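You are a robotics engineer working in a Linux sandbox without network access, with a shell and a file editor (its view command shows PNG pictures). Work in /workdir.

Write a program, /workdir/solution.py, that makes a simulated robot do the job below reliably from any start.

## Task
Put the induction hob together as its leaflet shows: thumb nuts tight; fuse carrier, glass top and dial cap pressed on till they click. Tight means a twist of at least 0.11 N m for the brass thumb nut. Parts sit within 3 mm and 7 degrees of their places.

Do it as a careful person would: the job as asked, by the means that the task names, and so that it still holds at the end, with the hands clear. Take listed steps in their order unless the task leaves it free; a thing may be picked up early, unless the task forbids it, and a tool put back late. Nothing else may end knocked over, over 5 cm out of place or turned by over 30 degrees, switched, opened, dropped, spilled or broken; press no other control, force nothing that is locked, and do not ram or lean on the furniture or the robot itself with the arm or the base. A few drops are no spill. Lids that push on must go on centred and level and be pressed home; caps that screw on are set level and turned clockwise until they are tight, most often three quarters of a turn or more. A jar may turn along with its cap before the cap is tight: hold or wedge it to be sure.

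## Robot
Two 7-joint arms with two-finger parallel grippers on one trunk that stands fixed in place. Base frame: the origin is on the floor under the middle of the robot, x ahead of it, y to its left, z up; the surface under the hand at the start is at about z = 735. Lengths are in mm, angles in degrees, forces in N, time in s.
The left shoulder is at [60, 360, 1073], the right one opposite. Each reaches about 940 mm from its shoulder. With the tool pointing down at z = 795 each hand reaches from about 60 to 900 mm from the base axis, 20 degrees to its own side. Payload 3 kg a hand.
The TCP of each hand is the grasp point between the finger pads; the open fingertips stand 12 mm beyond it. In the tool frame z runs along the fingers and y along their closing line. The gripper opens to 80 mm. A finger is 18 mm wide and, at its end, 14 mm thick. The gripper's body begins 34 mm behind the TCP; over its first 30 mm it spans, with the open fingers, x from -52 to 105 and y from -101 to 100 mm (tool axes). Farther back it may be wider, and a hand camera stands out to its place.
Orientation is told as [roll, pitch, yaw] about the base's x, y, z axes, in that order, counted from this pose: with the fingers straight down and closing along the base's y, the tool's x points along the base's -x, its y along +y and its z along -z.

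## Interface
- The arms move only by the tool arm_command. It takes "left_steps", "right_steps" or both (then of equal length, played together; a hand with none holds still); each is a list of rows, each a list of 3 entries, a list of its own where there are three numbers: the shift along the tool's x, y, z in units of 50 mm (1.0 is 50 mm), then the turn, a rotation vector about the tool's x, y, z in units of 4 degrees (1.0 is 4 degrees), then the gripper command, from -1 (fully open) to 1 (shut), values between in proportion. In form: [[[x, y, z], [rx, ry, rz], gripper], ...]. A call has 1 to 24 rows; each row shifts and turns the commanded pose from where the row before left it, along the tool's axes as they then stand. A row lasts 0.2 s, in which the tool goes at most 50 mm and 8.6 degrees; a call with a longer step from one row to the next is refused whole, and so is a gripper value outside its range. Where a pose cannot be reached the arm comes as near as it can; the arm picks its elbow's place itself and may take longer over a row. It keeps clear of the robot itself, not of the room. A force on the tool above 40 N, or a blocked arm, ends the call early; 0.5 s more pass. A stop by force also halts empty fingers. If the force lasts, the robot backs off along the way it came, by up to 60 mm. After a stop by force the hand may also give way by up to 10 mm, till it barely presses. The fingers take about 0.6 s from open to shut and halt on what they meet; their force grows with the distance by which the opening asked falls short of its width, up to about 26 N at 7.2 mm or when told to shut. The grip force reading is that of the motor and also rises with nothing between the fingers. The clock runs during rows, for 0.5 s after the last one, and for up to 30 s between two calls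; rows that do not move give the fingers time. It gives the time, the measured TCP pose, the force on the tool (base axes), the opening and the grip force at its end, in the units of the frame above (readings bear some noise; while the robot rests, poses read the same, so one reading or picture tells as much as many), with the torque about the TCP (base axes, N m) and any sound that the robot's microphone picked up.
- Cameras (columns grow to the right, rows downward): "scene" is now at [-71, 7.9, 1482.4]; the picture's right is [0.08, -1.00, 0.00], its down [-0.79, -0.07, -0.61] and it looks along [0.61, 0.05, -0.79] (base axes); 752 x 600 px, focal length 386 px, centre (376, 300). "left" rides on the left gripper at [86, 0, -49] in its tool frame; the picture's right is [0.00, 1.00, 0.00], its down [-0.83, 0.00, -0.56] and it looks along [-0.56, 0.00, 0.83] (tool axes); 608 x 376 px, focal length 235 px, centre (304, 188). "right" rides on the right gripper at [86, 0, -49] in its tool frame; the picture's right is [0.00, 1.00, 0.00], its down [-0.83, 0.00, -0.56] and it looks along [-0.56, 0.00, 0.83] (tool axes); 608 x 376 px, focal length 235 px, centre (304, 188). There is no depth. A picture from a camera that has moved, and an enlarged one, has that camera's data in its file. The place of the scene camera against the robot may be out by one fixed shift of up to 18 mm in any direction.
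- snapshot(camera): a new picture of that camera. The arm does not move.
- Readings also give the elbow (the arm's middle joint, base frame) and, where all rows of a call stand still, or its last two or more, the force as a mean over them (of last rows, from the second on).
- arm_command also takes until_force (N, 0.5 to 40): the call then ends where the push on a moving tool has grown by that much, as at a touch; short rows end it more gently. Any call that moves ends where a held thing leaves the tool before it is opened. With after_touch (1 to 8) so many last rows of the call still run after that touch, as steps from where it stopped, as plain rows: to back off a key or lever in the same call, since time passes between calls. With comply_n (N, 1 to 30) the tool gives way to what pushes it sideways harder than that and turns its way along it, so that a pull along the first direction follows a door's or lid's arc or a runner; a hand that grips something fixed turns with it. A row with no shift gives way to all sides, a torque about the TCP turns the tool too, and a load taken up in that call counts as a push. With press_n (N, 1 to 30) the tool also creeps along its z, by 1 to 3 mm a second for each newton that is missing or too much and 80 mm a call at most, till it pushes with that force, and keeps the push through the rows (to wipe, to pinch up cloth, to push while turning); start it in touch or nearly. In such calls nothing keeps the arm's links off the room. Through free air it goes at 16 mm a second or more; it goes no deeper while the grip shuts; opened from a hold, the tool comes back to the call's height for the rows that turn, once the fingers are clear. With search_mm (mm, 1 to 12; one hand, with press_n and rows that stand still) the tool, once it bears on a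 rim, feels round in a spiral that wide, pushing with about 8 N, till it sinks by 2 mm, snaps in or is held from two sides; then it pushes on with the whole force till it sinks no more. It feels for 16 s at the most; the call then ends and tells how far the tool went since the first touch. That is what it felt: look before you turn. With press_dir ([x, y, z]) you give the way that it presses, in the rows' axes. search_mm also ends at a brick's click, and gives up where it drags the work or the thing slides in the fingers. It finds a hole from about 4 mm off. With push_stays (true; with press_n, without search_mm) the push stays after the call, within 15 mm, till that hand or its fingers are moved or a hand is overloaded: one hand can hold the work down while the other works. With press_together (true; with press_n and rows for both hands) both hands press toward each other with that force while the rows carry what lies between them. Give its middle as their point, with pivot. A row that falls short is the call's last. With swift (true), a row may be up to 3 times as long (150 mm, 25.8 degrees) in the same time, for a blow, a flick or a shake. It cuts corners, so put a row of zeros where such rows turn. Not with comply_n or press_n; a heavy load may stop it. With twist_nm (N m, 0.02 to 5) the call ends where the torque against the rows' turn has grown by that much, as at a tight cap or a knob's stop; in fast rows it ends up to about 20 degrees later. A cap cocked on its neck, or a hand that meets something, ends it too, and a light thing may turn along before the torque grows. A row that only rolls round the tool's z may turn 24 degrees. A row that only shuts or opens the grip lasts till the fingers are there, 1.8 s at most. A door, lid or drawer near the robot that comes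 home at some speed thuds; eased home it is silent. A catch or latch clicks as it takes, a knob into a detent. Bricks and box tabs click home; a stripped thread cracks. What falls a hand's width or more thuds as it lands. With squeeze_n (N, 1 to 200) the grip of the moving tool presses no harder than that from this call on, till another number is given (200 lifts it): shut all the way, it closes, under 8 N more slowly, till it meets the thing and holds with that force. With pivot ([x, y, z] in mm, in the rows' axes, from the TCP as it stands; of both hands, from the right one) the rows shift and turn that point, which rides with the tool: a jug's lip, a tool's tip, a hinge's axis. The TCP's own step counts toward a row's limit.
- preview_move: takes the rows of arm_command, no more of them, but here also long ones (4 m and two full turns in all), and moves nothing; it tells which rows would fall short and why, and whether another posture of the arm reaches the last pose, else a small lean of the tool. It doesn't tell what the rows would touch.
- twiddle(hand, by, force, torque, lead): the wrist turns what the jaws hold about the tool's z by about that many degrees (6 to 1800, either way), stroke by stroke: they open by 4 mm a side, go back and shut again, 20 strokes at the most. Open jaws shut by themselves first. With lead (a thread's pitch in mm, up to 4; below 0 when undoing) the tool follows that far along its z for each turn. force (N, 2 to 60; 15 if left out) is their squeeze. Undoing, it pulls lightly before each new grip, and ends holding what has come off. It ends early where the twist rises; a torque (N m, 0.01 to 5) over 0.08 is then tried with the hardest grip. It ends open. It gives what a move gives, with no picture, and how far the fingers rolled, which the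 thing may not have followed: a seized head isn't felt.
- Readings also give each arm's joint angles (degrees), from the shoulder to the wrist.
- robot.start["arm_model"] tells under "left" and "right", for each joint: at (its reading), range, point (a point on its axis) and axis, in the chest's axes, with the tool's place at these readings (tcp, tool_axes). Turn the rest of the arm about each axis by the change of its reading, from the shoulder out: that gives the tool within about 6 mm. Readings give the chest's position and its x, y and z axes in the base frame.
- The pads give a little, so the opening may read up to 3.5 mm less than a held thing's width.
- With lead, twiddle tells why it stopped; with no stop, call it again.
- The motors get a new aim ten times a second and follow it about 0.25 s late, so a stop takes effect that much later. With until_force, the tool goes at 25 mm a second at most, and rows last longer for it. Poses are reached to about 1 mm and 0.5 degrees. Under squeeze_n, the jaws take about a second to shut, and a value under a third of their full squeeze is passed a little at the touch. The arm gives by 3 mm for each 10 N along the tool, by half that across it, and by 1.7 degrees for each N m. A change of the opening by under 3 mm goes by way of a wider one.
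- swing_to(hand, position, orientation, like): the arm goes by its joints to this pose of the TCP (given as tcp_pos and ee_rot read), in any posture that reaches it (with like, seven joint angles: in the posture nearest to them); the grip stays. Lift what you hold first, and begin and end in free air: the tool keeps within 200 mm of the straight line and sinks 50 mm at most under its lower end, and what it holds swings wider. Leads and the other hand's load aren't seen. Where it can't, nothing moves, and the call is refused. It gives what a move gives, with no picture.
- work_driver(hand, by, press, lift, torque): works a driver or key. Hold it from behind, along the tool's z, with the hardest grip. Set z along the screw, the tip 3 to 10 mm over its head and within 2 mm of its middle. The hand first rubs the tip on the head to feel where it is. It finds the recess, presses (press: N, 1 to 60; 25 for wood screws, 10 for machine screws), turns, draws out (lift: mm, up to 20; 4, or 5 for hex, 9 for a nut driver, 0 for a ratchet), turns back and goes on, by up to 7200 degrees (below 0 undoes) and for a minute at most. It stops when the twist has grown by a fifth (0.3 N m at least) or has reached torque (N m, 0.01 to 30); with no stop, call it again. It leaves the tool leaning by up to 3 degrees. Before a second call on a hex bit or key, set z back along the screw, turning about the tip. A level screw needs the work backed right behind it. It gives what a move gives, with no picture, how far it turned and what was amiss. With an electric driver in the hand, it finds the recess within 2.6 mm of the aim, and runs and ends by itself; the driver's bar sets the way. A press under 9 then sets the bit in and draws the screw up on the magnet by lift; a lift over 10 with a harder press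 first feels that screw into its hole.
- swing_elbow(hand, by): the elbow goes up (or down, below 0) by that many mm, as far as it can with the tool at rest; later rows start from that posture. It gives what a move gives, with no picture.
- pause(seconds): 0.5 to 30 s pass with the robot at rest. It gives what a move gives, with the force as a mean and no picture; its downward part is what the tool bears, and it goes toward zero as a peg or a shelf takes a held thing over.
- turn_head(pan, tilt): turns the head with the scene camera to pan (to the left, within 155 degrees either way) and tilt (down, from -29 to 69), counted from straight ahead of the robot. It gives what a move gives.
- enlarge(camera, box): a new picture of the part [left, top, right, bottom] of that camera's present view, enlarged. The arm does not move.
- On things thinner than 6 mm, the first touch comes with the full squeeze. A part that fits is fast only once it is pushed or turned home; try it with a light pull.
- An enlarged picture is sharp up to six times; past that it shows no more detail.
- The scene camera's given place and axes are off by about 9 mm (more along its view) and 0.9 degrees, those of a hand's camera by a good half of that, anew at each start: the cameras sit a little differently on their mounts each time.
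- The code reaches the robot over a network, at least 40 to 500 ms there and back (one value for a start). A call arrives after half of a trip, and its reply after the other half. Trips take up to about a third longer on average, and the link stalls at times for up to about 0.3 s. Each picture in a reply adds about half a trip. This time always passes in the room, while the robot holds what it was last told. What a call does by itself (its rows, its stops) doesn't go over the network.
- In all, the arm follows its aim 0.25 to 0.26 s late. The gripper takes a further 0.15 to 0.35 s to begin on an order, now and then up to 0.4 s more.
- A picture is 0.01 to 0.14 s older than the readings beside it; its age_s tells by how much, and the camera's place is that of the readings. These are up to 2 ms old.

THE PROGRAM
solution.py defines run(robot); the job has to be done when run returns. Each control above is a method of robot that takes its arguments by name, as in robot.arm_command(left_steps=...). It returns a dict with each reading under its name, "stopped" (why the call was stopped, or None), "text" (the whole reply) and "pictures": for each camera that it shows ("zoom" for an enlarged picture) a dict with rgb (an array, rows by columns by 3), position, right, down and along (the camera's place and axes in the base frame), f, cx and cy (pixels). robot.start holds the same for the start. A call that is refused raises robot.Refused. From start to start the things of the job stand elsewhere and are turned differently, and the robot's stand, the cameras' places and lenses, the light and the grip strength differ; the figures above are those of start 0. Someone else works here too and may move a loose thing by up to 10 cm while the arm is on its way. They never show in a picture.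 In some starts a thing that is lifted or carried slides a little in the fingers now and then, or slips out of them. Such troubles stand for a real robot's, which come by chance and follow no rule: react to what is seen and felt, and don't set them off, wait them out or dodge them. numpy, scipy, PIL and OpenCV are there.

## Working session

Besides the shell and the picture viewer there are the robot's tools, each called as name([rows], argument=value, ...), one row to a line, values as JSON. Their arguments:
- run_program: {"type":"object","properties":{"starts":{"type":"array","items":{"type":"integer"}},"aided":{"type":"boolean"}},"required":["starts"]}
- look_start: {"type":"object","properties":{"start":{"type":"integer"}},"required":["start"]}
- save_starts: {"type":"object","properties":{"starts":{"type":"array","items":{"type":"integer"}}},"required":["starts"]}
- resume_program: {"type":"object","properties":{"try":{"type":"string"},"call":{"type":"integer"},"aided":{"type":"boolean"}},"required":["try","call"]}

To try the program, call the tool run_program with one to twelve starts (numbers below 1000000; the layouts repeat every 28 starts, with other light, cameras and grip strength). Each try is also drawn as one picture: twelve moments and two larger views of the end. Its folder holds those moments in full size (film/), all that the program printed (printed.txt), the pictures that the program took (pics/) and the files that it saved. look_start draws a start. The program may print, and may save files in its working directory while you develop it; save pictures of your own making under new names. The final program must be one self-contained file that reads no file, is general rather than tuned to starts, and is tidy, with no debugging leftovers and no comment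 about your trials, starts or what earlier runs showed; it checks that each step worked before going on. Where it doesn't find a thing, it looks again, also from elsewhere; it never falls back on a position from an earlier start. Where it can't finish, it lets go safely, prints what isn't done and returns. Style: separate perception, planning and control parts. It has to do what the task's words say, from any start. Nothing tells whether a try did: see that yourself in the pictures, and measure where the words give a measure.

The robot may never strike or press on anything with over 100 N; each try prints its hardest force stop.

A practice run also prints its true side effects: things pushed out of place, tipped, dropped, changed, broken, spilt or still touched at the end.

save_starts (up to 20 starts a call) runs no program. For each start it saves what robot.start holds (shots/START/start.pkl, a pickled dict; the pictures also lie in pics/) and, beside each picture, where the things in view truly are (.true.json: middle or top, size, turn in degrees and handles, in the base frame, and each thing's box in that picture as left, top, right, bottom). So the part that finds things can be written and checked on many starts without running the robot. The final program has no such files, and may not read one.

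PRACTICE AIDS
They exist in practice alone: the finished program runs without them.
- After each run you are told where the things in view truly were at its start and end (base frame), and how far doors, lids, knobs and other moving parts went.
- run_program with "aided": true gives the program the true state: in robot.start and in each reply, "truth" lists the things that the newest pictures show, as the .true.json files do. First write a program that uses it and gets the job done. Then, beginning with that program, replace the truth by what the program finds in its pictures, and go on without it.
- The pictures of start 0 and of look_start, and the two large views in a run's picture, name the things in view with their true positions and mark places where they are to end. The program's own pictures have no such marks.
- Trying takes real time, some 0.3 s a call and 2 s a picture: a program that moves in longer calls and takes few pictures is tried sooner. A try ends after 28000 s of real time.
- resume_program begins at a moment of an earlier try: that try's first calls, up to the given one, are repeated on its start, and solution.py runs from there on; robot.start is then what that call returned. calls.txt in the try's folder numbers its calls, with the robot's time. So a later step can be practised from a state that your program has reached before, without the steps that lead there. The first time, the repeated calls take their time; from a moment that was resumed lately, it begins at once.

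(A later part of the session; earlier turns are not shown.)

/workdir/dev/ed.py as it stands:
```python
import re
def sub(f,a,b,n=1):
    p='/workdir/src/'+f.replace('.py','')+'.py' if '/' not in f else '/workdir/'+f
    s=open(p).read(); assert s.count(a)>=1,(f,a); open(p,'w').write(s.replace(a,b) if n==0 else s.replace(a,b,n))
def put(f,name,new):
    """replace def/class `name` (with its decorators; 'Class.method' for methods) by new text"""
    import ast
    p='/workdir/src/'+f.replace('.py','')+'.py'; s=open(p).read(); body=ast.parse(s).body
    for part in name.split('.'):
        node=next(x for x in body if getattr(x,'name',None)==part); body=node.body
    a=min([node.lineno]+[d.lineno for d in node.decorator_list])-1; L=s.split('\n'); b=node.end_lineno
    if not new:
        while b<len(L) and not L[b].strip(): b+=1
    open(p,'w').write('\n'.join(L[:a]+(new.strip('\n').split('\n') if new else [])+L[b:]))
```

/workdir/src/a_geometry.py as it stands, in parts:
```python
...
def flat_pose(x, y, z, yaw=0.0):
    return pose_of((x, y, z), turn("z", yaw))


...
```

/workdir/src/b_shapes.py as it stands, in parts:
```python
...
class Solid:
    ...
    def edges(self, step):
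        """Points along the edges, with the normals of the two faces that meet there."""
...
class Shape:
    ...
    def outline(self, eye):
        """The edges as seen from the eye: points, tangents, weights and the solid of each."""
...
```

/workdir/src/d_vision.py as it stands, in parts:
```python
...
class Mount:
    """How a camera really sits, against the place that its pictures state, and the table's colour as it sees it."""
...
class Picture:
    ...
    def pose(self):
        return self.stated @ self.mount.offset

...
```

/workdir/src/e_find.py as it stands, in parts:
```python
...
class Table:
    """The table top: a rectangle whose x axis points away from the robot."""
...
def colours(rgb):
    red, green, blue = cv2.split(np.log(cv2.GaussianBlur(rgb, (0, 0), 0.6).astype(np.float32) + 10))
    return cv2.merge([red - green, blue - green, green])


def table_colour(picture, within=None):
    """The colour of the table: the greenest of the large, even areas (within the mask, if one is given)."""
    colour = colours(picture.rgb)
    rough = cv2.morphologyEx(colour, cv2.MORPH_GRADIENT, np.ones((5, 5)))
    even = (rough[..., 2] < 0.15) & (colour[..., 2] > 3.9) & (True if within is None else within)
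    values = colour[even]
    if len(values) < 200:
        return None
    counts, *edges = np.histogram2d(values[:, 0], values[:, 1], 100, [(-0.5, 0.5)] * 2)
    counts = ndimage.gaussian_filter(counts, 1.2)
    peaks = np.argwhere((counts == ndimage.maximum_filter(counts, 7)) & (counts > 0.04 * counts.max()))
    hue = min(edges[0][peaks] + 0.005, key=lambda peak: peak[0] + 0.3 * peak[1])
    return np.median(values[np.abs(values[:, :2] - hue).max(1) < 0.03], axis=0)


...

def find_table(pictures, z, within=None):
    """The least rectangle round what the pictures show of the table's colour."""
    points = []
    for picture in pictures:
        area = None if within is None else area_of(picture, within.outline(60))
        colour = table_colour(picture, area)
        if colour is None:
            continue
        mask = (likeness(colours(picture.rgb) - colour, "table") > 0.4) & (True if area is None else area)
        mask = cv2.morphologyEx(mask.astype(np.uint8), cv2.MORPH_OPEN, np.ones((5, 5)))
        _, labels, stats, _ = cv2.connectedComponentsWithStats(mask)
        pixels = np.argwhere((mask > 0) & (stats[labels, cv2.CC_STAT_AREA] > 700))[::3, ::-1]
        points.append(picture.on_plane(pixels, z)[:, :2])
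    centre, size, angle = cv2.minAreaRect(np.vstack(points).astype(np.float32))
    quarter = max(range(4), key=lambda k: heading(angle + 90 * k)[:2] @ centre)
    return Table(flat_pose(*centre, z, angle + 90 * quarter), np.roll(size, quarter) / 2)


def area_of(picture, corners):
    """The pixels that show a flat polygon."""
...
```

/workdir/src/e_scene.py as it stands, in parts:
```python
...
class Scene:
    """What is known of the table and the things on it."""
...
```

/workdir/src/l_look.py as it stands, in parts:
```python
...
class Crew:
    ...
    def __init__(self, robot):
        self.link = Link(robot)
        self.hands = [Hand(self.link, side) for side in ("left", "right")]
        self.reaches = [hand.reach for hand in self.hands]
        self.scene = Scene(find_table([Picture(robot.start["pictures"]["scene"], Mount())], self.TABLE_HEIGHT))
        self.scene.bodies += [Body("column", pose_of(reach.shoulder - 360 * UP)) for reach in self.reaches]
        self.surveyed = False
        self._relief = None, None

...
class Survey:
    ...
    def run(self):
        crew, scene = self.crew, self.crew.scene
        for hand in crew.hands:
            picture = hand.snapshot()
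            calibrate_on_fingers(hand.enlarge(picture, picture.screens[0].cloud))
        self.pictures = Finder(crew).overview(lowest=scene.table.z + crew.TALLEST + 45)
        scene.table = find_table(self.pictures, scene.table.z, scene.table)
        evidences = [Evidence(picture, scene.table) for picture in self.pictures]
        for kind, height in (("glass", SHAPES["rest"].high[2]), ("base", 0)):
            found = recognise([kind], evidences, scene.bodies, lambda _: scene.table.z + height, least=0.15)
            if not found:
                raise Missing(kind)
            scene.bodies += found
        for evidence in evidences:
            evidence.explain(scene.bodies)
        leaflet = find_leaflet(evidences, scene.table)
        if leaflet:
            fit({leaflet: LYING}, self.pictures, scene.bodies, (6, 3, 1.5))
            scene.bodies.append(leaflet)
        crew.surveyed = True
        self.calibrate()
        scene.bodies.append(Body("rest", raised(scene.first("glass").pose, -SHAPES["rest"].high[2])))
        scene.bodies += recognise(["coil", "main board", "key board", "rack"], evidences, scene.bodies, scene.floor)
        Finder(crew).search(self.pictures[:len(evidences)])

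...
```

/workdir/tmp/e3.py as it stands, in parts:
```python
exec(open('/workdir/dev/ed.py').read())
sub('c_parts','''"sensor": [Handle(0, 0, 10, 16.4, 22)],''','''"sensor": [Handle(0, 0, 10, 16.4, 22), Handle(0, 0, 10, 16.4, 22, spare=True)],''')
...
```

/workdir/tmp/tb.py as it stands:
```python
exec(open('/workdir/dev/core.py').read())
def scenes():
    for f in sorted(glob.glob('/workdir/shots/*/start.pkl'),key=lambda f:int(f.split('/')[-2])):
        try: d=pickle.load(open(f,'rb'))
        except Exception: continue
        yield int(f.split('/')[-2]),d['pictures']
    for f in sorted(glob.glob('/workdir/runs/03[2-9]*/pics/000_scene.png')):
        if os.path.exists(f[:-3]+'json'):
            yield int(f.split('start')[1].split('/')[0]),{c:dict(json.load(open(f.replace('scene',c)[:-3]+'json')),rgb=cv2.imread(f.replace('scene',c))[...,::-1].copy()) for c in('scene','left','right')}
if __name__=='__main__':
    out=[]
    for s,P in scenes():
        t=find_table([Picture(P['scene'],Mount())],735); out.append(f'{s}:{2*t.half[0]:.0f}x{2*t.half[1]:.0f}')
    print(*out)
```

View /workdir/tmp/m134.png

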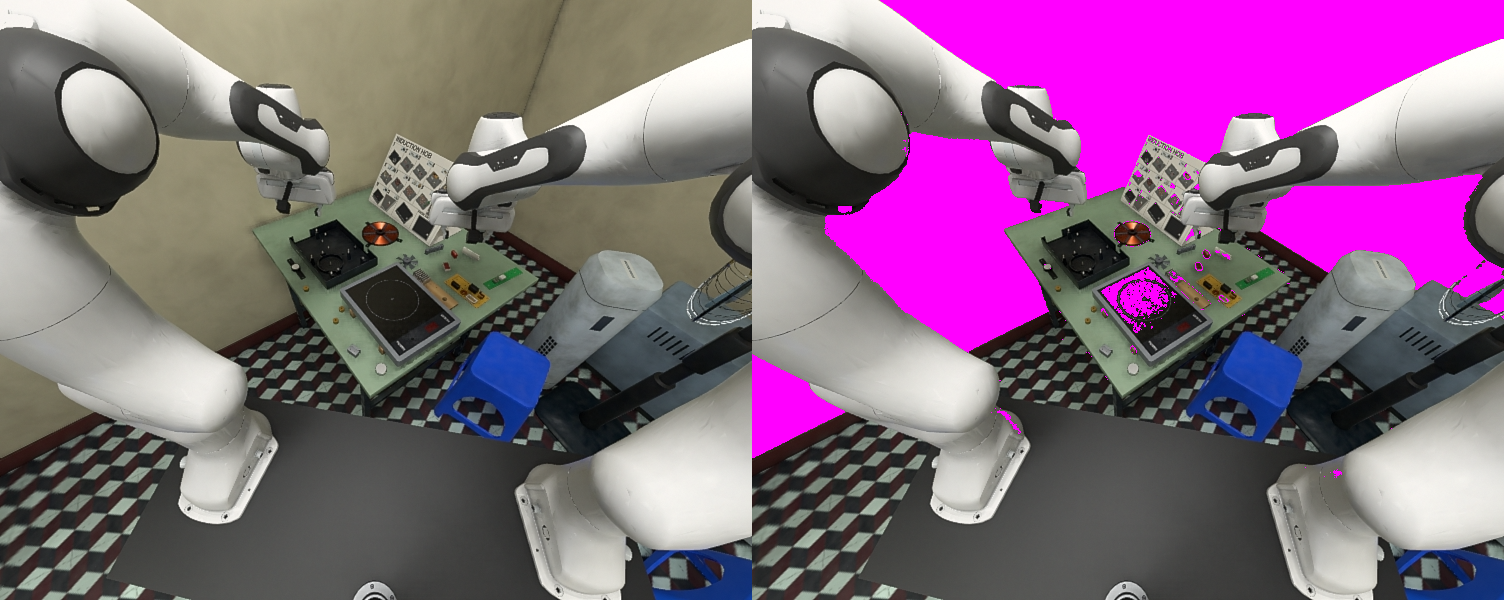

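```bash
cd /workdir && cat > tmp/e1.py <<'E'
exec(open('/workdir/dev/ed.py').read())
sub('e_find','''def table_colour(picture, within=None):
    """The colour of the table: the greenest of the large, even areas (within the mask, if one is given)."""''','''def table_colour(picture, within):
    """The colour of the table: the greenest of the large, even areas within the mask."""''')
sub('e_find',"(colour[..., 2] > 3.9) & (True if within is None else within)","(colour[..., 2] > 3.9) & within")
sub('e_find','''def find_table(pictures, z, within=None):
    """The least rectangle round what the pictures show of the table's colour."""
    points = []
    for picture in pictures:
        area = None if within is None else area_of(picture, within.outline(60))''','''def find_table(pictures, within):
    """The least rectangle round what the pictures show of the table's colour, in or near a given rectangle."""
    points, z = [], within.z
    for picture in pictures:
        area = area_of(picture, within.outline(60))''')
sub('e_find','''> 0.4) & (True if area is None else area)''','''> 0.4) & area''')
sub('l_look','''        self.scene = Scene(find_table([Picture(robot.start["pictures"]["scene"], Mount())], self.TABLE_HEIGHT))''','''        ahead = Table(flat_pose(800, 0, self.TABLE_HEIGHT, 0), np.array([600.0, 1000.0]))
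        self.scene = Scene(find_table([Picture(robot.start["pictures"]["scene"], Mount())], ahead))''')
sub('l_look',"find_table(self.pictures, scene.table.z, scene.table)","find_table(self.pictures, scene.table)")
E
python3 tmp/e1.py; grep -n "find_table\|table_colour" src/*.py dev/*.py
cat > tmp/tb2.py <<'E'
exec(open('/workdir/tmp/tb.py').read().split("if __name__")[0])
for s,P in scenes():
    pic=Picture(P['scene'],Mount())
    ahead = Table(flat_pose(800, 0, 735, 0), np.array([600.0, 1000.0]))
    area=area_of(pic,ahead.outline(60))
    c=table_colour(pic,area)
    colour = colours(pic.rgb)
    rough = cv2.morphologyEx(colour, cv2.MORPH_GRADIENT, np.ones((5, 5)))
    even = (rough[..., 2] < 0.15) & (colour[..., 2] > 3.9)&area
    values=colour[even]
    counts, *edges = np.histogram2d(values[:, 0], values[:, 1], 100, [(-0.5, 0.5)] * 2)
    counts = ndimage.gaussian_filter(counts, 1.2)
    peaks = np.argwhere((counts == ndimage.maximum_filter(counts, 7)) & (counts > 0.005 * counts.max()))
    t=find_table([pic],ahead)
    print(s,np.round(c,2),[(tuple(np.round(edges[0][p]+.005,2).tolist()),round(counts[tuple(p)]/counts.max(),3).item()) for p in peaks if edges[0][p[0]]<c[0]+.06],np.round(t.pose[:2,3]),np.round(2*t.half), round(np.degrees(np.arctan2(t.pose[1,0],t.pose[0,0]))))
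E
python3 tmp/tb2.py
```

```text
src/e_find.py:49:def table_colour(picture, within):
src/e_find.py:72:def find_table(pictures, within):
src/e_find.py:77:        colour = table_colour(picture, area)
src/e_find.py:128:        colour = table_colour(picture, bare)
src/l_look.py:16:        self.scene = Scene(find_table([Picture(robot.start["pictures"]["scene"], Mount())], ahead))
src/l_look.py:211:        scene.table = find_table(self.pictures, scene.table)
dev/det0.py:5:    T=find_table([p],735); print(s,table_colour(p),show(T.pose)[[0,1,5]],2*T.half,end=' | ' if s%2==0 else '\n')
dev/det2.py:8:    T0=find_table([P[0]],735); T=find_table(W,735,T0)
dev/det4.py:6:    P,B,M=load2(s); W=[p for p in P if p.tag[0]=='whole']; T=find_table(W,735,find_table([P[0]],735)); E=[Evidence(p,T) for p in W]
0 [-0.16 -0.2   5.04] [((-0.15, -0.2), 0.285), ((-0.15, 0.08), 0.099), ((-0.12, -0.08), 0.017)] [744. 137.] [880. 761.] 45
1 [-0.14 -0.18  4.91] [((-0.14, -0.18), 0.287), ((-0.12, -0.03), 0.051)] [ 732. -151.] [898. 749.] 1
2 [-0.12 -0.22  4.95] [((-0.12, -0.21), 0.159), ((-0.08, -0.08), 0.099)] [ 751. -489.] [913. 777.] 0
3 [-0.16 -0.2   4.97] [((-0.15, -0.2), 0.335), ((-0.12, -0.06), 0.061)] [ 763. -192.] [915. 757.] -1
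4 [-0.15 -0.2   5.12] [((-0.16, 0.12), 0.146), ((-0.14, -0.2), 0.208), ((-0.14, -0.08), 0.02)] [805. 146.] [917. 783.] 45
5 [-0.2  -0.17  5.03] [((-0.2, -0.16), 0.211), ((-0.2, 0.12), 0.111), ((-0.18, -0.04), 0.021)] [800. 106.] [900. 788.] 46
6 [-0.21 -0.12  4.85] [((-0.21, 0.19), 0.115), ((-0.2, -0.12), 0.279), ((-0.18, 0.03), 0.016)] [714. 120.] [849. 751.] 45
7 [-0.18 -0.19  4.99] [((-0.18, -0.2), 0.182), ((-0.18, 0.09), 0.093), ((-0.15, -0.06), 0.009)] [761. 149.] [876. 775.] 45
8 [-0.14 -0.18  4.88] [((-0.14, -0.18), 0.267), ((-0.14, 0.14), 0.19), ((-0.12, -0.04), 0.015)] [846. 190.] [893. 775.] 44
9 [-0.19 -0.14  4.84] [((-0.18, -0.14), 0.239), ((-0.14, -0.02), 0.028)] [ 666. -213.] [870. 738.] 0
10 [-0.18 -0.21  4.91] [((-0.18, -0.21), 0.271), ((-0.18, 0.09), 0.264), ((-0.15, -0.06), 0.014)] [790. 268.] [900. 758.] 45
11 [-0.14 -0.27  4.96] [((-0.16, 0.08), 0.09), ((-0.14, -0.26), 0.192), ((-0.12, -0.1), 0.012)] [831. 121.] [925. 789.] 45
12 [-0.17 -0.16  5.07] [((-0.16, -0.15), 0.159), ((-0.16, 0.12), 0.115), ((-0.14, -0.03), 0.009)] [848. 143.] [951. 796.] 46
13 [-0.24 -0.15  5.04] [((-0.24, -0.14), 0.283), ((-0.2, -0.01), 0.045)] [ 682. -217.] [885. 746.] 0
14 [-0.18 -0.1   5.21] [((-0.18, -0.1), 0.291), ((-0.18, 0.18), 0.137), ((-0.15, 0.0), 0.022)] [814. 165.] [918. 790.] 45
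15 [-0.18 -0.19  4.9 ] [((-0.18, -0.18), 0.256), ((-0.18, 0.12), 0.163), ((-0.15, -0.06), 0.015)] [820. 127.] [923. 780.] 45
16 [-0.17 -0.18  4.98] [((-0.2, 0.19), 0.092), ((-0.16, -0.18), 0.224), ((-0.14, -0.04), 0.013)] [833. 101.] [910. 780.] 44
17 [-0.18 -0.15  4.92] [((-0.18, -0.15), 0.247), ((-0.16, 0.12), 0.108), ((-0.14, -0.03), 0.008)] [763. 163.] [899. 778.] 46
18 [-0.15 -0.26  5.02] [((-0.16, 0.04), 0.163), ((-0.15, -0.26), 0.181), ((-0.14, -0.12), 0.011), ((-0.14, -0.02), 0.05)] [797. 195.] [894. 770.] 46
19 [-0.17 -0.16  4.97] [((-0.18, -0.15), 0.279), ((-0.16, 0.12), 0.101), ((-0.14, -0.02), 0.016)] [805. 123.] [902. 769.] 44
20 [-0.2  -0.2   4.89] [((-0.2, -0.2), 0.28), ((-0.2, 0.12), 0.118), ((-0.18, -0.06), 0.011)] [762. 163.] [903. 774.] 45
21 [-0.2  -0.16  4.96] [((-0.2, -0.16), 0.167), ((-0.2, 0.12), 0.083), ((-0.18, -0.02), 0.007)] [823. 135.] [911. 772.] 46
22 [-0.18 -0.16  5.06] [((-0.18, 0.14), 0.153), ((-0.18, -0.16), 0.193), ((-0.15, -0.04), 0.01)] [841. 117.] [934. 798.] 45
23 [-0.14 -0.18  5.  ] [((-0.14, -0.18), 0.218), ((-0.14, 0.1), 0.175), ((-0.12, -0.06), 0.017)] [793. 206.] [910. 769.] 46
24 [-0.22 -0.18  4.96] [((-0.22, 0.12), 0.09), ((-0.21, -0.18), 0.186), ((-0.2, -0.06), 0.009)] [827. 130.] [923. 794.] 45
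25 [-0.16 -0.16  5.1 ] [((-0.16, -0.15), 0.251), ((-0.15, 0.1), 0.197), ((-0.14, -0.04), 0.028)] [763. 249.] [899. 764.] 46
26 [-0.17 -0.18  5.1 ] [((-0.16, -0.18), 0.24), ((-0.16, 0.12), 0.191), ((-0.14, -0.06), 0.014)] [797. 125.] [898. 771.] 45
27 [-0.14 -0.19  5.  ] [((-0.16, 0.14), 0.083), ((-0.14, -0.18), 0.188), ((-0.12, -0.03), 0.022), ((-0.08, 0.05), 0.083)] [781. 136.] [888. 775.] 45
28 [-0.2  -0.17  5.06] [((-0.2, -0.16), 0.32), ((-0.2, 0.12), 0.152), ((-0.18, -0.04), 0.021)] [765. 160.] [886. 762.] 46
29 [-0.18 -0.18  5.06] [((-0.18, -0.18), 0.322), ((-0.14, -0.03), 0.029)] [ 769. -180.] [942. 774.] 0
30 [-0.17 -0.18  4.91] [((-0.16, -0.18), 0.226), ((-0.12, -0.06), 0.116)] [ 736. -458.] [860. 735.] 0
31 [-0.24 -0.11  4.85] [((-0.24, -0.1), 0.27), ((-0.2, 0.03), 0.035)] [ 756. -184.] [893. 754.] 0
131 [-0.16 -0.22  4.98] [((-0.15, -0.21), 0.187), ((-0.15, 0.08), 0.097), ((-0.14, -0.09), 0.006)] [786. 122.] [874. 747.] 45
132 [-0.21 -0.17  5.01] [((-0.22, 0.12), 0.105), ((-0.21, -0.18), 0.252), ((-0.2, -0.06), 0.016)] [774. 183.] [901. 769.] 46
133 [-0.11 -0.26  4.88] [((-0.12, -0.26), 0.214), ((-0.12, 0.05), 0.139), ((-0.08, -0.12), 0.03)] [785. 104.] [894. 783.] 46
134 [-0.13 -0.22  4.93] [((-0.14, 0.07), 0.153), ((-0.12, -0.22), 0.212), ((-0.1, -0.09), 0.009)] [783. 118.] [906. 764.] 45
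135 [-0.14 -0.18  5.01] [((-0.14, -0.18), 0.223), ((-0.14, 0.1), 0.101), ((-0.12, -0.06), 0.009)] [788. 192.] [879. 742.] 45
136 [-0.18 -0.22  4.97] [((-0.2, 0.12), 0.118), ((-0.18, -0.21), 0.272), ((-0.16, -0.06), 0.014)] [780. 107.] [867. 757.] 45
137 [-0.16 -0.17  5.15] [((-0.16, -0.16), 0.273), ((-0.16, 0.1), 0.178), ((-0.14, -0.06), 0.024)] [785. 244.] [907. 759.] 46
138 [-0.24 -0.06  5.11] [((-0.24, -0.06), 0.248), ((-0.24, 0.21), 0.14), ((-0.21, 0.04), 0.026)] [802.  98.] [895. 801.] 45
139 [-0.18 -0.18  5.06] [((-0.18, -0.18), 0.172), ((-0.18, 0.12), 0.105)] [794. 107.] [889. 765.] 45
140 [-0.17 -0.2   5.  ] [((-0.16, -0.2), 0.181), ((-0.16, 0.09), 0.131), ((-0.14, -0.06), 0.007)] [768. 148.] [899. 783.] 45
```

```bash
cd /workdir && cat src/z_job.py
```

```text
# ======================================================================================
# The job, in the leaflet's order
# ======================================================================================

class Job:
    """The base is filled while it stands on the glass, where both hands reach it; then it goes back on the table."""
    SHIFT = 62.0  # how far the glass can be moved along its rest
    NEAR = 300.0  # parts this near to its middle may be freed by that
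    PATIENCE = 10  # the weight of the troubles with one step at which the job is given up

    def __init__(self, crew):
        self.crew, self.scene = crew, crew.scene
        self.finder = Finder(crew)
        self.handler, self.pair = Handler(crew, self.finder), Pair(crew, self.finder)
        self.base, self.glass, self.rest = map(self.scene.first, ("base", "glass", "rest"))
        self.parts = {}  # the part of each seat that has been begun
        self.fastened, self.checked = set(), set()  # the seats that have clicked or come tight; those found right
        self.shifts, self.cleared = [0.0, self.SHIFT, -self.SHIFT], False

    def undone(self):
        return [seat for seat in LEAFLET if seat not in self.checked or self.parts[seat] not in self.scene.parents]

    def next_step(self):
        """The step that is due, with its arguments; None when all is done."""
        seat = next(iter(self.undone()), None)
        on_table = self.base.pose[2, 3] < self.scene.table.z + 10 and not self.handler.holder(self.base)
        on_glass = not on_table and not self.handler.holder(self.base)
        if seat is None:
            return None
        if not self.cleared:
            return self.clear_round_glass,
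        if seat is LEAFLET[0] and not on_glass:
            return self.raise_base,
        if seat.kind == "glass":
            return (self.close, seat) if on_table else (self.lower_base,)
        return self.mount, seat

    def run(self):
        """Does step after step; after trouble it backs off, sets things right and does the step that is then due."""
        troubles, lost, troubled = collections.Counter(), [], False
        while step := self.next_step():
            try:
                if troubled:
                    self.back_off()
                    troubled = False
                elif lost:
                    self.empty_hands()
                    self.finder.find_again(lost[-1].body, lost[-1].near)
                    lost.pop()
                else:
                    step[0](*step[1:])
            except Trouble as trouble:
                troubles[step], troubled = troubles[step] + trouble.weight, True
                if troubles[step] >= self.PATIENCE:
                    raise
                print(f"Trying again: {trouble}.")
                lost += [trouble] * isinstance(trouble, Lost)
                for reach in self.crew.reaches if isinstance(trouble, NoWay) else ():
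                    reach.barred.clear()

    def back_off(self):
        if self.pair.grips:
            self.pair.abandon()
        for hand in self.crew.hands:
            if hand.tool[2, 3] < self.scene.table.z + 180:
                hand.rise(50, 10)

    def empty_hands(self):
        for hand in self.crew.hands:
            if hand.load:
                self.handler.put_aside(hand.load)

    def stack(self, shift):
        """The glass, that far along its rest, and the base on top of it."""
        home = raised(self.rest.pose, SHAPES["rest"].high[2])
        return [Body("glass", home @ pose_of((shift, 0, 0))), Body("base", raised(home, SHAPES["glass"].high[2]))]

    def working_shift(self):
        """Where the glass is to lie while it bears the base, so that the base can afterwards be set down beside it."""
        def cost(shift):
            glass, base = self.stack(shift)
            relief = Relief(self.scene.table, [glass, *self.scene.without(self.glass, self.base, *self.scene.loose())])
            return plan_stand(self.crew.reaches, base.pose, glass.pose, relief)[0] + 7 * bool(shift)

        return min((0.0, self.SHIFT), key=cost)

    def working_relief(self, body, *others):
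        """The relief as it will be with the base on the glass, where it may wander a little, without that body."""
        glass, base = self.stack(self.working_shift)
        bases = [Body("base", shifted(base.pose, 14 * heading(angle))) for angle in range(0, 360, 60)]
        return Relief(self.scene.table, [*self.scene.without(body, self.glass, self.base), glass, *bases, *others])

    def crowded(self, within=np.inf):
        """The parts, within that distance of the rest, that the hands could hardly take once the base is on the glass."""
        near = [body for body in self.scene.loose() if distance(body.pose, self.rest.pose) < within]
        return [body for body in near if not can_take(holds_of(self.crew.reaches, body.kind, 28), body.pose, self.working_relief(body))]

    def clear_away(self, body):
        """Moves a part to a place where the glass and the base will not be in the way."""
        swept = [self.stack(shift)[0] for shift in (self.SHIFT, -self.SHIFT) if self.shifts]
        self.handler.make_room(body)
        self.handler.put_aside(body, later=self.working_relief(body, Body("base", self.base.pose), *swept))

    def clear_crowded(self, within=np.inf):
        for body in self.crowded(within):
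            with contextlib.suppress(NoWay):
                self.clear_away(body)

    def shift_glass(self, shift):
        crew, scene = self.crew, self.scene
        if abs(apply(inverse(self.rest.pose), self.glass.pose[:3, 3])[0] - shift) < 12:
            return
        goal = glass_on_rest(self.rest.pose, shift, Relief(scene.table, [self.base]))
        for body in scene.loose():
            if overlap(body, Body("glass", raised(goal, -1))) > 0:
                self.clear_away(body)
        self.pair.lay(self.glass, goal)

    def clear_round_glass(self):
        """Gets the parts out from under the glass, which is shifted to uncover them, from beside it and from far behind it."""
        scene = self.scene
        self.empty_hands()
        while self.shifts and (scene.missing() or self.crowded(self.NEAR)):
            shift = self.shifts[0]
            self.shift_glass(shift)
            for across, far in ((-80, 210), (80, 210), (0, 210), (-50, 290), (50, 290)) if shift else ():
                if scene.missing() and (far < 250 or len(self.shifts) == 1):
                    spot = apply(self.rest.pose, (-np.sign(shift) * 135, across, 8))
                    scene.bodies += self.finder.inspect(spot, scene.missing(), scene.bodies, far, 65)
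            self.clear_crowded(self.NEAR)
            self.shifts.pop(0)
        self.shift_glass(self.working_shift)
        self.shifts.clear()
        self.clear_crowded()
        self.cleared = True

    def raise_base(self):
        goals = [self.glass.pose @ pose_of((-self.working_shift, 0, SHAPES["glass"].high[2]))]
        self.handler.set_down(*self.handler.fetch(self.base, goals))

    def part_for(self, seat):
        def free():
            return next((body for body in self.scene.loose(seat.kind) if body not in self.parts.values()), None)

        if seat not in self.parts:
            if not free():
                self.finder.search(self.finder.overview())
            if not free():
                raise Missing(seat.kind)
            self.parts[seat] = free()
        return self.parts[seat]

    def mount(self, seat):
        """Puts one part on, fastens it and checks it."""
        handler, body, hand = self.handler, self.part_for(seat), None
        if not handler.holder(body):
            self.empty_hands()
        self.checked.discard(seat)
        self.crew.link.sounds.clear()
        if body not in self.scene.parents:
            self.fastened.discard(seat)
            hand = handler.seat(body, seat)
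            if seat.fastening != "thread":
                handler.let_go(hand, 45)
        if seat.fastening and seat not in self.fastened:
            hand = handler.tighten(body, seat, hand) if seat.fastening == "thread" else self.click(body, seat, hand)
            self.fastened.add(seat)
        off, turned = handler.error(body, seat, hand)
        if not seat.fastening and (off > 1.4 or turned > 3):
            off, turned = handler.error(body, seat, handler.press(body, 7, hand))
        if off > 2.4 or turned > 5.5:
            if seat.fastening:
                self.fastened.discard(seat)
            else:
                self.scene.loosen(body)
            raise Trouble(f"the {seat.kind} does not sit right")
        self.scene.move(body, seat.nearest(self.scene.parents[body].pose, body.pose))
        body.tumbled = False
        self.checked.add(seat)

    def click(self, body, seat, hand):
        """Presses a part that has not clicked yet; if it then neither clicks nor sits right, it is to be put on anew."""
        if not self.crew.link.clicked():
            hand = self.handler.press(body, 29, hand)
        if not self.crew.link.clicked() and self.handler.error(body, seat, hand)[0] > 1:
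            self.scene.loosen(body)
            raise Trouble(f"the {seat.kind} does not click")
        return hand

    def lower_base(self):
        """Takes the filled base to the table; the cap is moved if it lies in the way."""
        crew, caps = self.crew, self.scene.loose("cap")
        self.empty_hands()
        plans = (plan_stand(crew.reaches, self.base.pose, self.glass.pose, crew.relief(self.base, *gone)) for gone in ([], caps))
        _, goal = min(((cost + 4 * moved, goal) for moved, (cost, goal) in enumerate(plans)), key=lambda plan: plan[0])
        if goal is None:
            raise Trouble("there is no place on the table for the base")
        for cap in caps:
            later = Relief(self.scene.table, [*self.scene.without(cap), Body("glass", raised(goal, 38))])
            if later.room(cap.cloud + 3 * UP) < 6:
                self.handler.put_aside(cap, later=later)
        self.pair.lay(self.base, goal)

    def close(self, seat):
        """Puts the glass on, and presses it home if it has not gone there."""
        glass, link = self.glass, self.crew.link
        try:
            self.pair.put_on(glass, seat)
        except NoWay:
            self.lower_base()
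            raise
        off = distance(glass.pose, self.base.pose @ seat.pose)
        if off < 8 and (off > 2.5 or not link.clicked()):
            self.handler.press(glass, 29)
        if not link.clicked():
            raise Trouble("the glass does not click")
        glass.pose = flat_pose(*glass.pose[:2, 3], (self.base.pose @ seat.pose)[2, 3], yaw_of(glass.pose))
        self.scene.parents[glass], self.parts[seat] = self.base, glass
        self.checked.add(seat)


def run(robot):
    crew, job = Crew(robot), None
    try:
        Survey(crew).run()
        job = Job(crew)
        job.run()
    except Trouble as trouble:
        print(f"Gave up: {trouble}. Not done:", ", ".join(seat.kind for seat in (job.undone() if job else LEAFLET)))
        if job:
            with contextlib.suppress(Trouble):
                job.back_off()
                job.empty_hands()
    for hand in crew.hands:
        with contextlib.suppress(Trouble):
            crew.park(hand)
```

```bash
cd /workdir && cat ov.sh rr.sh; ./ov.sh 032_start131 | cut -c1-220 | head -80
```

```text
#!/bin/sh
for f in "$@"; do echo == $f; grep -E "END|TROUBLE|GIVE|Error|find_again ->|DROP|shove ->|set_upright" /workdir/runs/$f/log.txt | grep -v "check_load" | sed -E 's/ @ .* ([a-z_]+:[0-9]+ [a-z_]+:[0-9]+)$/ @ \1/; s/:[0-9]{3,4}//g; s/ is not where it was/ lost/; s/find_again ->/found/; s/\] TROUBLE (the )?/] !/; s/ [0-9]+s\]/]/; s/vs truth \[[^]]*\] yaw [^ ]*//; s/([0-9])\.[0-9]/\1/g' | awk '{if($2=="DROP"){NF=4}; k=$0; sub(/^[^ ]* /,"",k); if(!(k in seen)||$2=="found"&&0)print; seen[k]=1}' | cut -c1-110; done
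#!/bin/sh
awk -v a=$2 -v b=$3 '{n=substr($1,2)+0; if(n>=a&&n<=b)print}' /workdir/runs/$1/log.txt | sed -E 's/ [0-9]+s\]/]/; s/:[0-9]{4}//g' | cut -c1-${4:-170}
== 032_start131
[134] shove -> 479 -148 735 0 -0 80 
[134] !there is no free place for the fuse @ clear_away put_aside
[785] !nut does not come tight @ mount tighten
[914] !display does not sit right @ run mount
[1068] END undone []
```

```bash
cd /workdir && ./rr.sh 032_start131 760 800 200; echo; ./rr.sh 032_start131 890 935 200
```

```text
[763]   held nut 0.93 d -1.2 0.1 0.6 -0.0 0.1 0.0 w 16.7
[768]   held nut 0.91 d 1.0 0.0 -0.4 0.0 0.2 0.0 w 16.7
[773]   . arm_c ('until_force', 4) r z 857.7 F [0.3, 0.2, 0.0] w 16.7 
[774]   . arm_c ('until_force', 6) r z 855.3 F [-0.4, -1.3, 3.0] w 16.7 
[775]   . arm_c ('until_force', 5) r z 855.4 F [1.0, 0.8, -0.4] w 16.7 TOUCH
[775] lower -> True 4.3 of 10 xy [ 0.  -0.3]
[776]   . twidd ('by', 900) ('force', 30) ('torque', 0.14300000000000002) ('lead', 0.25) r z 853.1 F [-0.8, 0.0, 0.6] w 26.8  fingers rolled: 900.0 strokes: 7 T -0.04
[778]   . twidd ('by', 900) ('force', 30) ('torque', 0.14300000000000002) ('lead', 0.25) r z 852.7 F [0.3, -0.2, 0.4] w 0.1 the grip shut on nothing fingers rolled: 810.0 strokes: 6 T -0.01
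[782]   . arm_c ('twist_nm', 0.12100000000000001) r z 853.3 F [-0.8, -0.3, 0.3] w 0.0  T 0.01
[783] resists -> False z 853.6
[785] TROUBLE the nut does not come tight @ run _jr2 run mount tighten
[790]   fit base 0.38/0.28/..6../0.74 d 8.8 11.3 -0.0 0.0 -0.0 -2.6
[792]   . arm_c ('until_force', 6) l z 853.8 F [-0.7, -1.0, -1.1] w 26.4 
[794]   . twidd ('by', 900) ('force', 30) ('torque', 0.14300000000000002) ('lead', 0.25) l z 853.0 F [-0.9, 0.2, 0.3] w 28.1 the twist at the wrist rose to the torque asked for fingers rolled: 425.0 s
[798]   . arm_c ('twist_nm', 0.12100000000000001) l z 854.3 F [0.6, -0.1, -0.1] w 16.7 stopped in row 2 (left hand): the torque grew by the amount asked; the commanded pose is now the measured one T -
[799] resists -> True z 854.3

[894]   held display 0.97 d -0.3 -0.0 0.0 -0.2 -0.4 0.2 w 37.0
[894]   fit key board 0.82 d 0.3 0.2 0.0 -0.0 0.0 0.0
[899]   . arm_c ('until_force', 4) r z 862.8 F [-0.1, -0.5, 3.6] w 37.0 
[900]   . arm_c ('until_force', 6) r z 862.7 F [-1.3, 0.0, 5.2] w 37.0 
[901]   . arm_c ('until_force', 5) r z 862.8 F [0.9, 0.4, 1.0] w 37.0 TOUCH
[901] lower -> True 2.8 of 5.8 xy [-0.3 -0.4]
[906]   fit key board 0.88 d -0.0 -0.8 0.0 -0.0 0.0 0.1
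[906]   fit display 0.98/0.98/0.98 d -1.6 -0.4 1.6 -0.1 1.0 0.6
[906] error -> display 2.3 mm 1.1 deg 
[906] press display 7
[909]   . arm_c ('until_force', 4) r z 864.1 F [0.6, -0.6, 0.2] w 0.1 TOUCH
[910]   . arm_c ('press_n', 7) ('press_dir', [0.0017453283658983088, -0.0017453257076118663, 0.9999969538288951]) r z 864.0 F [-1.7, -2.3, 6.7] w 0.1 
[914]   fit key board 0.88 d -0.2 -0.0 0.0 -0.0 0.0 -0.1
[914]   fit display 0.98/0.98/0.98 d -1.6 -0.6 1.8 0.1 0.9 0.7
[914] error -> display 2.5 mm 1.1 deg 
[914] TROUBLE the display does not sit right @ run run _jr2 run mount
[919]   fit display 0.97/0.98/..5../0.98 d 1.1 3.7 2.9 2.8 -1.2 -0.0
[919]   recon display 0.98 tilt 3>2 
[919] grasp display left lean 0 skew 0 handle 19.6 open 32 
[922]   . arm_c ('until_force', 6) l z 857.1 F [0.6, 0.6, 0.2] w 31.2 
[926]   held display 0.94 d -0.3 -0.5 1.2 -0.2 -0.7 0.9 w 18.9
[931]   held display 0.93 d -0.2 0.1 0.6 0.1 0.3 0.1 w 18.9
[931]   fit key board 0.91 d 0.2 -0.1 -0.0 0.0 0.0 -0.1
```

```bash
cd /workdir && cat src/m_handle.py
```

```text
# ======================================================================================
# Control: taking, carrying and seating a part
# ======================================================================================

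class Handler:
    """Moves things with one hand. Each method begins from whatever state an earlier try has left."""

    def __init__(self, crew, finder):
        self.crew, self.scene, self.finder = crew, crew.scene, finder

    def holder(self, body):
        return next((hand for hand in self.crew.hands if hand.load is body), None)

    def fetch(self, body, goals, lean=90):
        """Gets a thing into a hand that can set it down at one of the goals, if need be by way of a free place."""
        crew, holds = self.crew, holds_of(self.crew.reaches, body.kind, lean)
        for _ in range(10):
            hand = self.holder(body)
            carry = hand and hand.grip.lean < lean + 8 and plan_carry([(hand.reach, hand.grip)], None, goals, crew.relief())
            if carry:
                return hand, carry.goal
            if not hand and fallen(body.kind, body.pose):
                self.set_upright(body)
                continue
            if not hand:
                self.make_room(body)
            if hand or not self.take(body, lambda: plan_carry(holds, body.pose, goals, crew.relief(body))):
                next_holds = onward(holds, goals, crew.relief(body))
                if not next_holds:
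                    break
                self.put_aside(body, next_holds)
        raise NoWay(f"no grip on the {body.kind} leads to its place")

    def put_aside(self, body, next_holds=None, later=None):
        """Sets a thing down at a free place from where one of the next holds can take it; later is the relief to go by."""
        crew, hand, kind = self.crew, self.holder(body), body.kind
        next_holds = holds_of(crew.reaches, kind, 10)[:40] if next_holds is None else next_holds

        def plan(holds, then, attitude=np.eye(3)):
            relief = crew.relief(body)
            return plan_staging(kind, holds, None if hand else body.pose, relief, later or relief, then, attitude)

        def plan_from_hand():
            holds, lying = [(hand.reach, hand.grip)], attitude_of(unit(nearest_up(kind, body.pose)))
            return (plan(holds, next_holds) or plan(holds, holds) or plan(holds, holds, lying)
                    or plan(holds, holds, TOOL_DOWN @ hand.hold[:3, :3]))

        def plan_from_rest():
            holds, easy = holds_of(crew.reaches, kind), holds_of(crew.reaches, kind, 19)[:40]
            carry = plan(holds, next_holds) or plan(holds, easy)
            if carry is None and body.pose[2, 3] > self.scene.table.z + 25:
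                return plan(holds_with(crew.reaches, turning_grips(kind, (0, 0, 1), (0, 0, 1))), easy)
            return carry

        carry = plan_from_hand() if hand else self.take(body, plan_from_rest)
        if carry is None:
            raise NoWay(f"there is no free place for the {kind}")
        self.set_down(self.holder(body), carry.goal)

    def make_room(self, body):
        """Moves the loose parts that keep the hands from a thing out of the way, or else shoves the thing itself."""
        crew, scene = self.crew, self.scene

        def free(gone, pose=body.pose):
            if fallen(body.kind, pose):
                return plan_righting(crew.reaches, Body(body.kind, pose), crew.relief(body, *gone)) is not None
            return can_take(holds_of(crew.reaches, body.kind), pose, crew.relief(body, *gone))

        near = [other for other in scene.loose() if other is not body and distance(other.pose, body.pose) < 330]
        if free([]):
            return
        if free(near):
            for other in sorted(near, key=lambda item: -distance(item.pose, body.pose)):
                fewer = [item for item in near if item is not other]
                near = fewer if free(fewer) else near
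            with contextlib.suppress(NoWay):
                for other in near:
                    self.put_aside(other, later=Relief(scene.table, [*scene.bodies, Body("base", flat_pose(*body.pose[:3, 3]))]))
                return
        self.shove(body, functools.partial(free, []))

    def shove(self, body, wanted):
        """Slides a thing to a wanted pose with shut fingers, if there is a way to do so."""
        crew = self.crew
        found = plan_shove(crew.reaches, body, crew.relief(), crew.relief(body), wanted)
        if found is None:
            return
        hand, (_, start, shift) = crew.use(found[0]), found
        hand.asked = 0.0
        hand.travel(raised(start, 60), crew.relief())
        self.finder.confirm(body, hand.pictures(body.cloud))
        hand.move(raised(start, np.ptp(body.cloud[:, 2]) + 6))
        if hand.feel(start, 3, 5) and distance(hand.tool, start) > 2.5:
            hand.fail(start, f"met something beside the {body.kind}")
        hand.feel(shifted(start, shift), 5, 10)
        hand.move(shifted(hand.tool, -6 * unit(shift)), step=6)
        self.scene.move(body, shifted(body.pose, (hand.tool - start)[:3, 3] * (1, 1, 0)))
        hand.rise(60, 10)
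        hand.jaws(60)
        self.finder.track(body, hand)

    def set_upright(self, body):
        """Turns a part that has fallen over nearer to upright."""
        self.make_room(body)
        carry = self.take(body, lambda: plan_righting(self.crew.reaches, body, self.crew.relief(body)))
        if carry is None:
            raise NoWay(f"the {body.kind} has fallen over and can't be set upright")
        self.set_down(self.holder(body), carry.goal)

    def take(self, body, plan):
        """Looks at a thing from just above, grips it and lifts it a little.

        Plan gives the carry for its present pose. That carry is the result; None if there is none.
        """
        crew = self.crew
        for _ in range(4):
            carry = plan()
            if carry is None:
                return None
            hand, planned = crew.use(carry.reach), body.pose
            hand.asked = taking(carry.reach, carry.grip, planned, crew.relief(body))[1]
            hand.travel(raised(planned @ carry.grip.entry, 70), crew.relief())
            self.finder.confirm(body, hand.pictures(body.cloud))
            if fallen(body.kind, body.pose) != fallen(body.kind, planned):
                raise Trouble(f"the {body.kind} does not lie as it seemed")
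            taken = taking(carry.reach, carry.grip, body.pose, crew.relief(body))
            if taken and distance(planned, body.pose) < 15 and angle_between(planned, body.pose) < 12:
                self.grasp(hand, body, carry.grip, taken[1])
                return carry
        raise Trouble(f"the {body.kind} can't be gripped")

    def grasp(self, hand, body, grip, opening):
        goal = body.pose @ grip.entry
        clear = max(8.0, body.cloud[:, 2].max() - apply(goal, (0, 0, 12))[2] + 3)
        way = unit(UP - goal[2, 1] * goal[:3, 1])
        hand.asked = opening
        hand.move(shifted(goal, (clear + 6) * way))
        hand.move(shifted(goal, clear * way))
        met = hand.feel(goal, 3, 6) or (distance(hand.tool, goal) > 1.2 and hand.feel(goal, 3, 6))
        if met and distance(hand.tool, goal) > 2.5:
            hand.fail(goal, f"met something beside the {body.kind}")
        hand.jaws(0)
        if not hand.spans(grip.handle.width):
            hand.jaws(opening)
            body.upset()
            raise Lost(body)
        off_centre = pose_of(apply(inverse(hand.tool), goal[:3, 3]) * (1, 0, 1))
        hand.load, hand.grip, hand.hold = body, grip, off_centre @ inverse(grip.tool)
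        self.scene.parents.pop(body, None)
        hand.move(raised(hand.tool, 14), step=4)
        self.see_load(hand)

    def see_load(self, hand, pictures=None):
        """Finds how the load sits in the fingers, where it may have slid."""
        body, scene = hand.load, self.scene
        pictures = pictures or hand.pictures(apply(hand.tool @ hand.hold, body.shape.hull), 3)
        tool = pictures[0].screens[0].pose
        scene.move(body, tool @ hand.hold)
        firm, loose = (Belief(spread, tool[:3, :3]) for spread in ((1, 0.5, 1, 0.4, 1, 1), (2, 0.5, 2, 1, 3, 1)))
        borne, pose = scene.trial(body, body.pose, pictures, firm, (2, 1, 0.5, 0.3))
        best = borne
        for slide in slides():
            if best > min(0.93, body.borne - 0.05):
                break
            other = scene.trial(body, tool @ slide @ hand.hold, pictures, loose, (2.5, 1, 0.5, 0.3))
            score = other[0] - 0.03 - 0.005 * angle_between(other[1], body.pose)
            if score > best:
                best, (borne, pose) = score, other
        hand.sees_load = borne > 0.42
        if not hand.sees_load:
            return
        scene.move(body, pose)
        hand.hold, body.borne = inverse(tool) @ pose, max(borne, 0.7)
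        if distance(inverse(hand.hold), hand.grip.tool) > 3 or angle_between(inverse(hand.hold), hand.grip.tool) > 6:
            hand.grip = Grip(inverse(hand.hold), hand.grip.handle)

    def bring(self, hand, pose):
        body = hand.load
        hand.travel(pose @ inverse(hand.hold), self.crew.relief(), apply(hand.hold, body.shape.cloud[::5]), body.kind == "base")

    def let_go(self, hand, height=60):
        body, grip = hand.load, hand.grip
        self.scene.move(body, hand.tool @ hand.hold)
        hand.load = None
        hand.jaws(grip.opening(2.5 + grip.handle.retreat / 10, False))
        if grip.handle.retreat:
            hand.play(hand.rows([hand.tool @ pose_of(-grip.handle.retreat * UP)], 8))
        hand.rise(22, 6)
        hand.rise(height - 22)

    def set_down(self, hand, goal):
        """Carries the load to a flat place."""
        body = hand.load
        self.bring(hand, raised(goal, 24))
        self.see_load(hand)
        tool = goal @ inverse(hand.hold)
        hand.descend(raised(tool, 4 if hand.sees_load else 14), 1.0)
        hand.feel(raised(tool, -6), 1, 5 if body.kind == "base" else 3)
        self.let_go(hand)
        self.scene.move(body, settled(body.kind, body.pose, apply(goal, body.shape.hull)[:, 2].min()))
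        self.finder.track(body, hand)

    def seat(self, body, seat):
        """Carries a part over its seat, lines it up by sight and lowers it; gives the hand, which still holds it."""
        scene, parent = self.scene, self.scene.first(seat.parent)
        hand, goal = self.fetch(body, seat.poses(parent.pose), seat.lean)
        self.bring(hand, raised(goal, seat.entry + 22))
        for height in (22, 7):
            hand.descend(raised(goal, seat.entry + height) @ inverse(hand.hold), 2.0)
            goal = self.line_up(hand, seat, goal)
        downhill = 0 * UP
        for miss in misses():
            hand.descend(shifted(goal, miss + downhill + (seat.entry + 1.5) * UP) @ inverse(hand.hold))
            if self.lower(hand, seat, goal):
                scene.parents[body] = parent
                return hand
            lean = (hand.tool @ hand.hold - goal)[:3, 2] * (1, 1, 0)
            downhill = 0.8 * unit(lean) * (np.linalg.norm(lean) > 0.07)  # away from the side that has caught on the rim
            hand.rise(seat.entry + 7 - hand.height_over(goal), 4)
            goal = self.line_up(hand, seat, goal)
        hand.rise(25, 10)
        body.upset()
        self.put_aside(body)
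        raise Trouble(f"the {body.kind} does not go into its seat")

    def line_up(self, hand, seat, goal):
        """Sees the load and its seat in the same pictures, and gives the pose that it is to have."""
        body, grip = hand.load, hand.grip
        pictures = hand.pictures(np.vstack([apply(pose, body.shape.hull) for pose in (hand.tool @ hand.hold, goal)]), 12)
        self.see_load(hand, pictures)
        self.see_parent(seat, pictures)
        goal = seat.nearest(self.scene.first(seat.parent).pose, body.pose)
        if hand.grip is not grip and not setting(hand.reach, hand.grip, [goal], self.crew.relief()):
            raise Trouble(f"the {body.kind} has slid in the fingers")
        return goal

    def see_parent(self, seat, pictures):
        parent = self.scene.first(seat.parent)
        carrier = parent if parent.kind == "glass" else self.scene.first("base")
        self.finder.follow(carrier, pictures)
        if parent is not carrier and not self.scene.refit(parent, pictures, SEATED, (1.5, 0.7, 0.4)):
            raise Lost(parent)

    def lower(self, hand, seat, goal):
        """Lowers the load into its seat, and feels for the way in if it meets the rim; whether it has gone in."""
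        body, link = hand.load, self.crew.link
        for low, step, force in ((seat.entry - 3.5, 0.8, 4), (2.5, 2, 6), (-3, 1, 5)):
            if hand.height_over(goal) > low and hand.feel(raised(hand.tool, low - hand.height_over(goal)), step, force):
                break
        if hand.height_over(goal) > seat.entry - 2.5 and not link.clicked():
            hand.push(8, search_mm=3)
            if not link.clicked():
                goal = self.line_up(hand, seat, goal)
                height, aside = hand.height_over(goal), np.linalg.norm((goal - body.pose)[:2, 3])
                askew = height > 9 and angle_between(goal, body.pose) > 5
                if height > seat.entry - 2 or (hand.sees_load and (askew or aside > (3.5 if height < 2.5 else 1.8))):
                    return False
        if seat.fastening == "click" and not link.clicked():
            hand.push(22)
        elif not seat.fastening and hand.height_over(goal) > hand.grip.handle.short + 1.5:
            hand.push(8)
        return hand.height_over(goal) < hand.grip.handle.short + 10

    def come_to_nut(self, body, seat, grip):
        """Shuts a hand on a nut that is already on its stud; gives that hand."""
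        crew, parent = self.crew, self.scene.first(seat.parent)
        carry = plan_carry(holds_of(crew.reaches, body.kind, 0), None, seat.poses(parent.pose), crew.relief(body))
        if carry is None:
            raise NoWay(f"the {body.kind} can't be reached on its stud")
        hand = crew.use(carry.reach)
        hand.asked = grip.opening(4)
        hand.travel(raised(carry.goal @ grip.tool, 30), crew.relief())
        self.see_parent(seat, hand.pictures(body.cloud, 12))
        home = raised(seat.nearest(parent.pose, carry.goal) @ grip.tool, grip.handle.short)
        hand.move(raised(home, 16))
        hand.feel(home, 3, 6)
        hand.jaws(0)
        if not hand.spans(grip.handle.width):
            hand.jaws(grip.opening(4))
            raise Lost(body)
        return hand

    def tighten(self, body, seat, hand=None):
        """Screws a nut that sits on its stud down till it is tight; gives the hand that did it."""
        crew, parent, grip = self.crew, self.scene.first(seat.parent), grips_of(body.kind)[0]
        hand = hand or self.come_to_nut(body, seat, grip)
        home = raised(seat.nearest(parent.pose, hand.tool @ inverse(grip.tool)) @ grip.tool, grip.handle.short)
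        over, hand.load = raised(home, hand.tool[2, 3] - home[2, 3]), None
        if distance(hand.tool, over) > 1.2 or angle_between(hand.tool, over) > 2 or distance(over, home) > 6:
            hand.jaws(grip.opening(4))
            hand.move(over, step=4)
            hand.descend(home)
        hand.asked, tight = grip.opening(4), False
        for spell in range(5):
            stop = crew.link.call("twiddle", hand=hand.side, by=900, force=30, torque=1.3 * TIGHT, lead=0.25)["stopped"] or ""
            hand.move(raised(hand.tool, home[2, 3] - hand.tool[2, 3]), step=4)
            tight = bool(stop or spell > 1) and self.resists(hand, grip)
            if tight or "nothing" in stop:
                break
        hand.rise(22, 6)
        hand.rise(23)
        self.scene.move(body, seat.nearest(parent.pose, body.pose))
        if not tight:
            if body.tumbled:
                self.scene.loosen(body)
            raise Trouble(f"the {body.kind} does not come tight")
        return hand

    @staticmethod
    def resists(hand, grip):
        """Takes the nut that stands between the open fingers and turns it slowly; whether that needs the twist asked for."""
        hand.play([hand.row(rotvec=np.radians((0, 0, -12)))] * 2)
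        hand.jaws(0)
        held = hand.spans(grip.handle.width)
        stopped = hand.play([hand.row(rotvec=np.radians((0, 0, 2.5)))] * 12, twist_nm=1.1 * TIGHT)["stopped"]
        hand.jaws(grip.opening(4))
        return held and bool(stopped)

    def error(self, body, seat, hand=None):
        """How far a part is from its seat, in mm and degrees, as that hand sees it or else as it looks from elsewhere."""
        scene, parent = self.scene, self.scene.first(seat.parent)
        released = inverse(parent.pose) @ body.pose
        scene.move(body, seat.nearest(parent.pose, body.pose))
        views = (self.crew.view(body.centre, 130 + body.shape.radius, facing=facing) for facing in (0, 90, -90))
        for viewer in filter(None, itertools.chain([hand], views)):
            pictures = viewer.pictures(body.cloud, 12)
            self.see_parent(seat, pictures)
            starts = [parent.pose @ released, raised(body.pose, seat.entry)]
            if scene.refit(body, pictures, Belief((0.7, 0.7, 4, 3, 3, 3)), least=0.5, starts=starts):
                right = seat.nearest(parent.pose, body.pose)
                return distance(right, body.pose), angle_between(right, body.pose)
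        raise Lost(body)

    def press(self, body, force, hand=None):
        """Presses on the middle of a thing's handle with shut fingers; gives the hand that did it."""
        crew = self.crew
        found = plan_press(crew.reaches, body, crew.relief(), hand and hand.tool)
        if found is None:
            raise Trouble(f"the {body.kind} can't be pressed")
        hand, tool = crew.use(found[0]), found[1]
        hand.asked = 0.0
        hand.travel(raised(tool, 30), crew.relief())
        hand.move(raised(tool, 6))
        if hand.feel(raised(tool, -8), 1, 4):
            hand.push(force)
        hand.rise(45)
        hand.jaws(60)
        return hand
```

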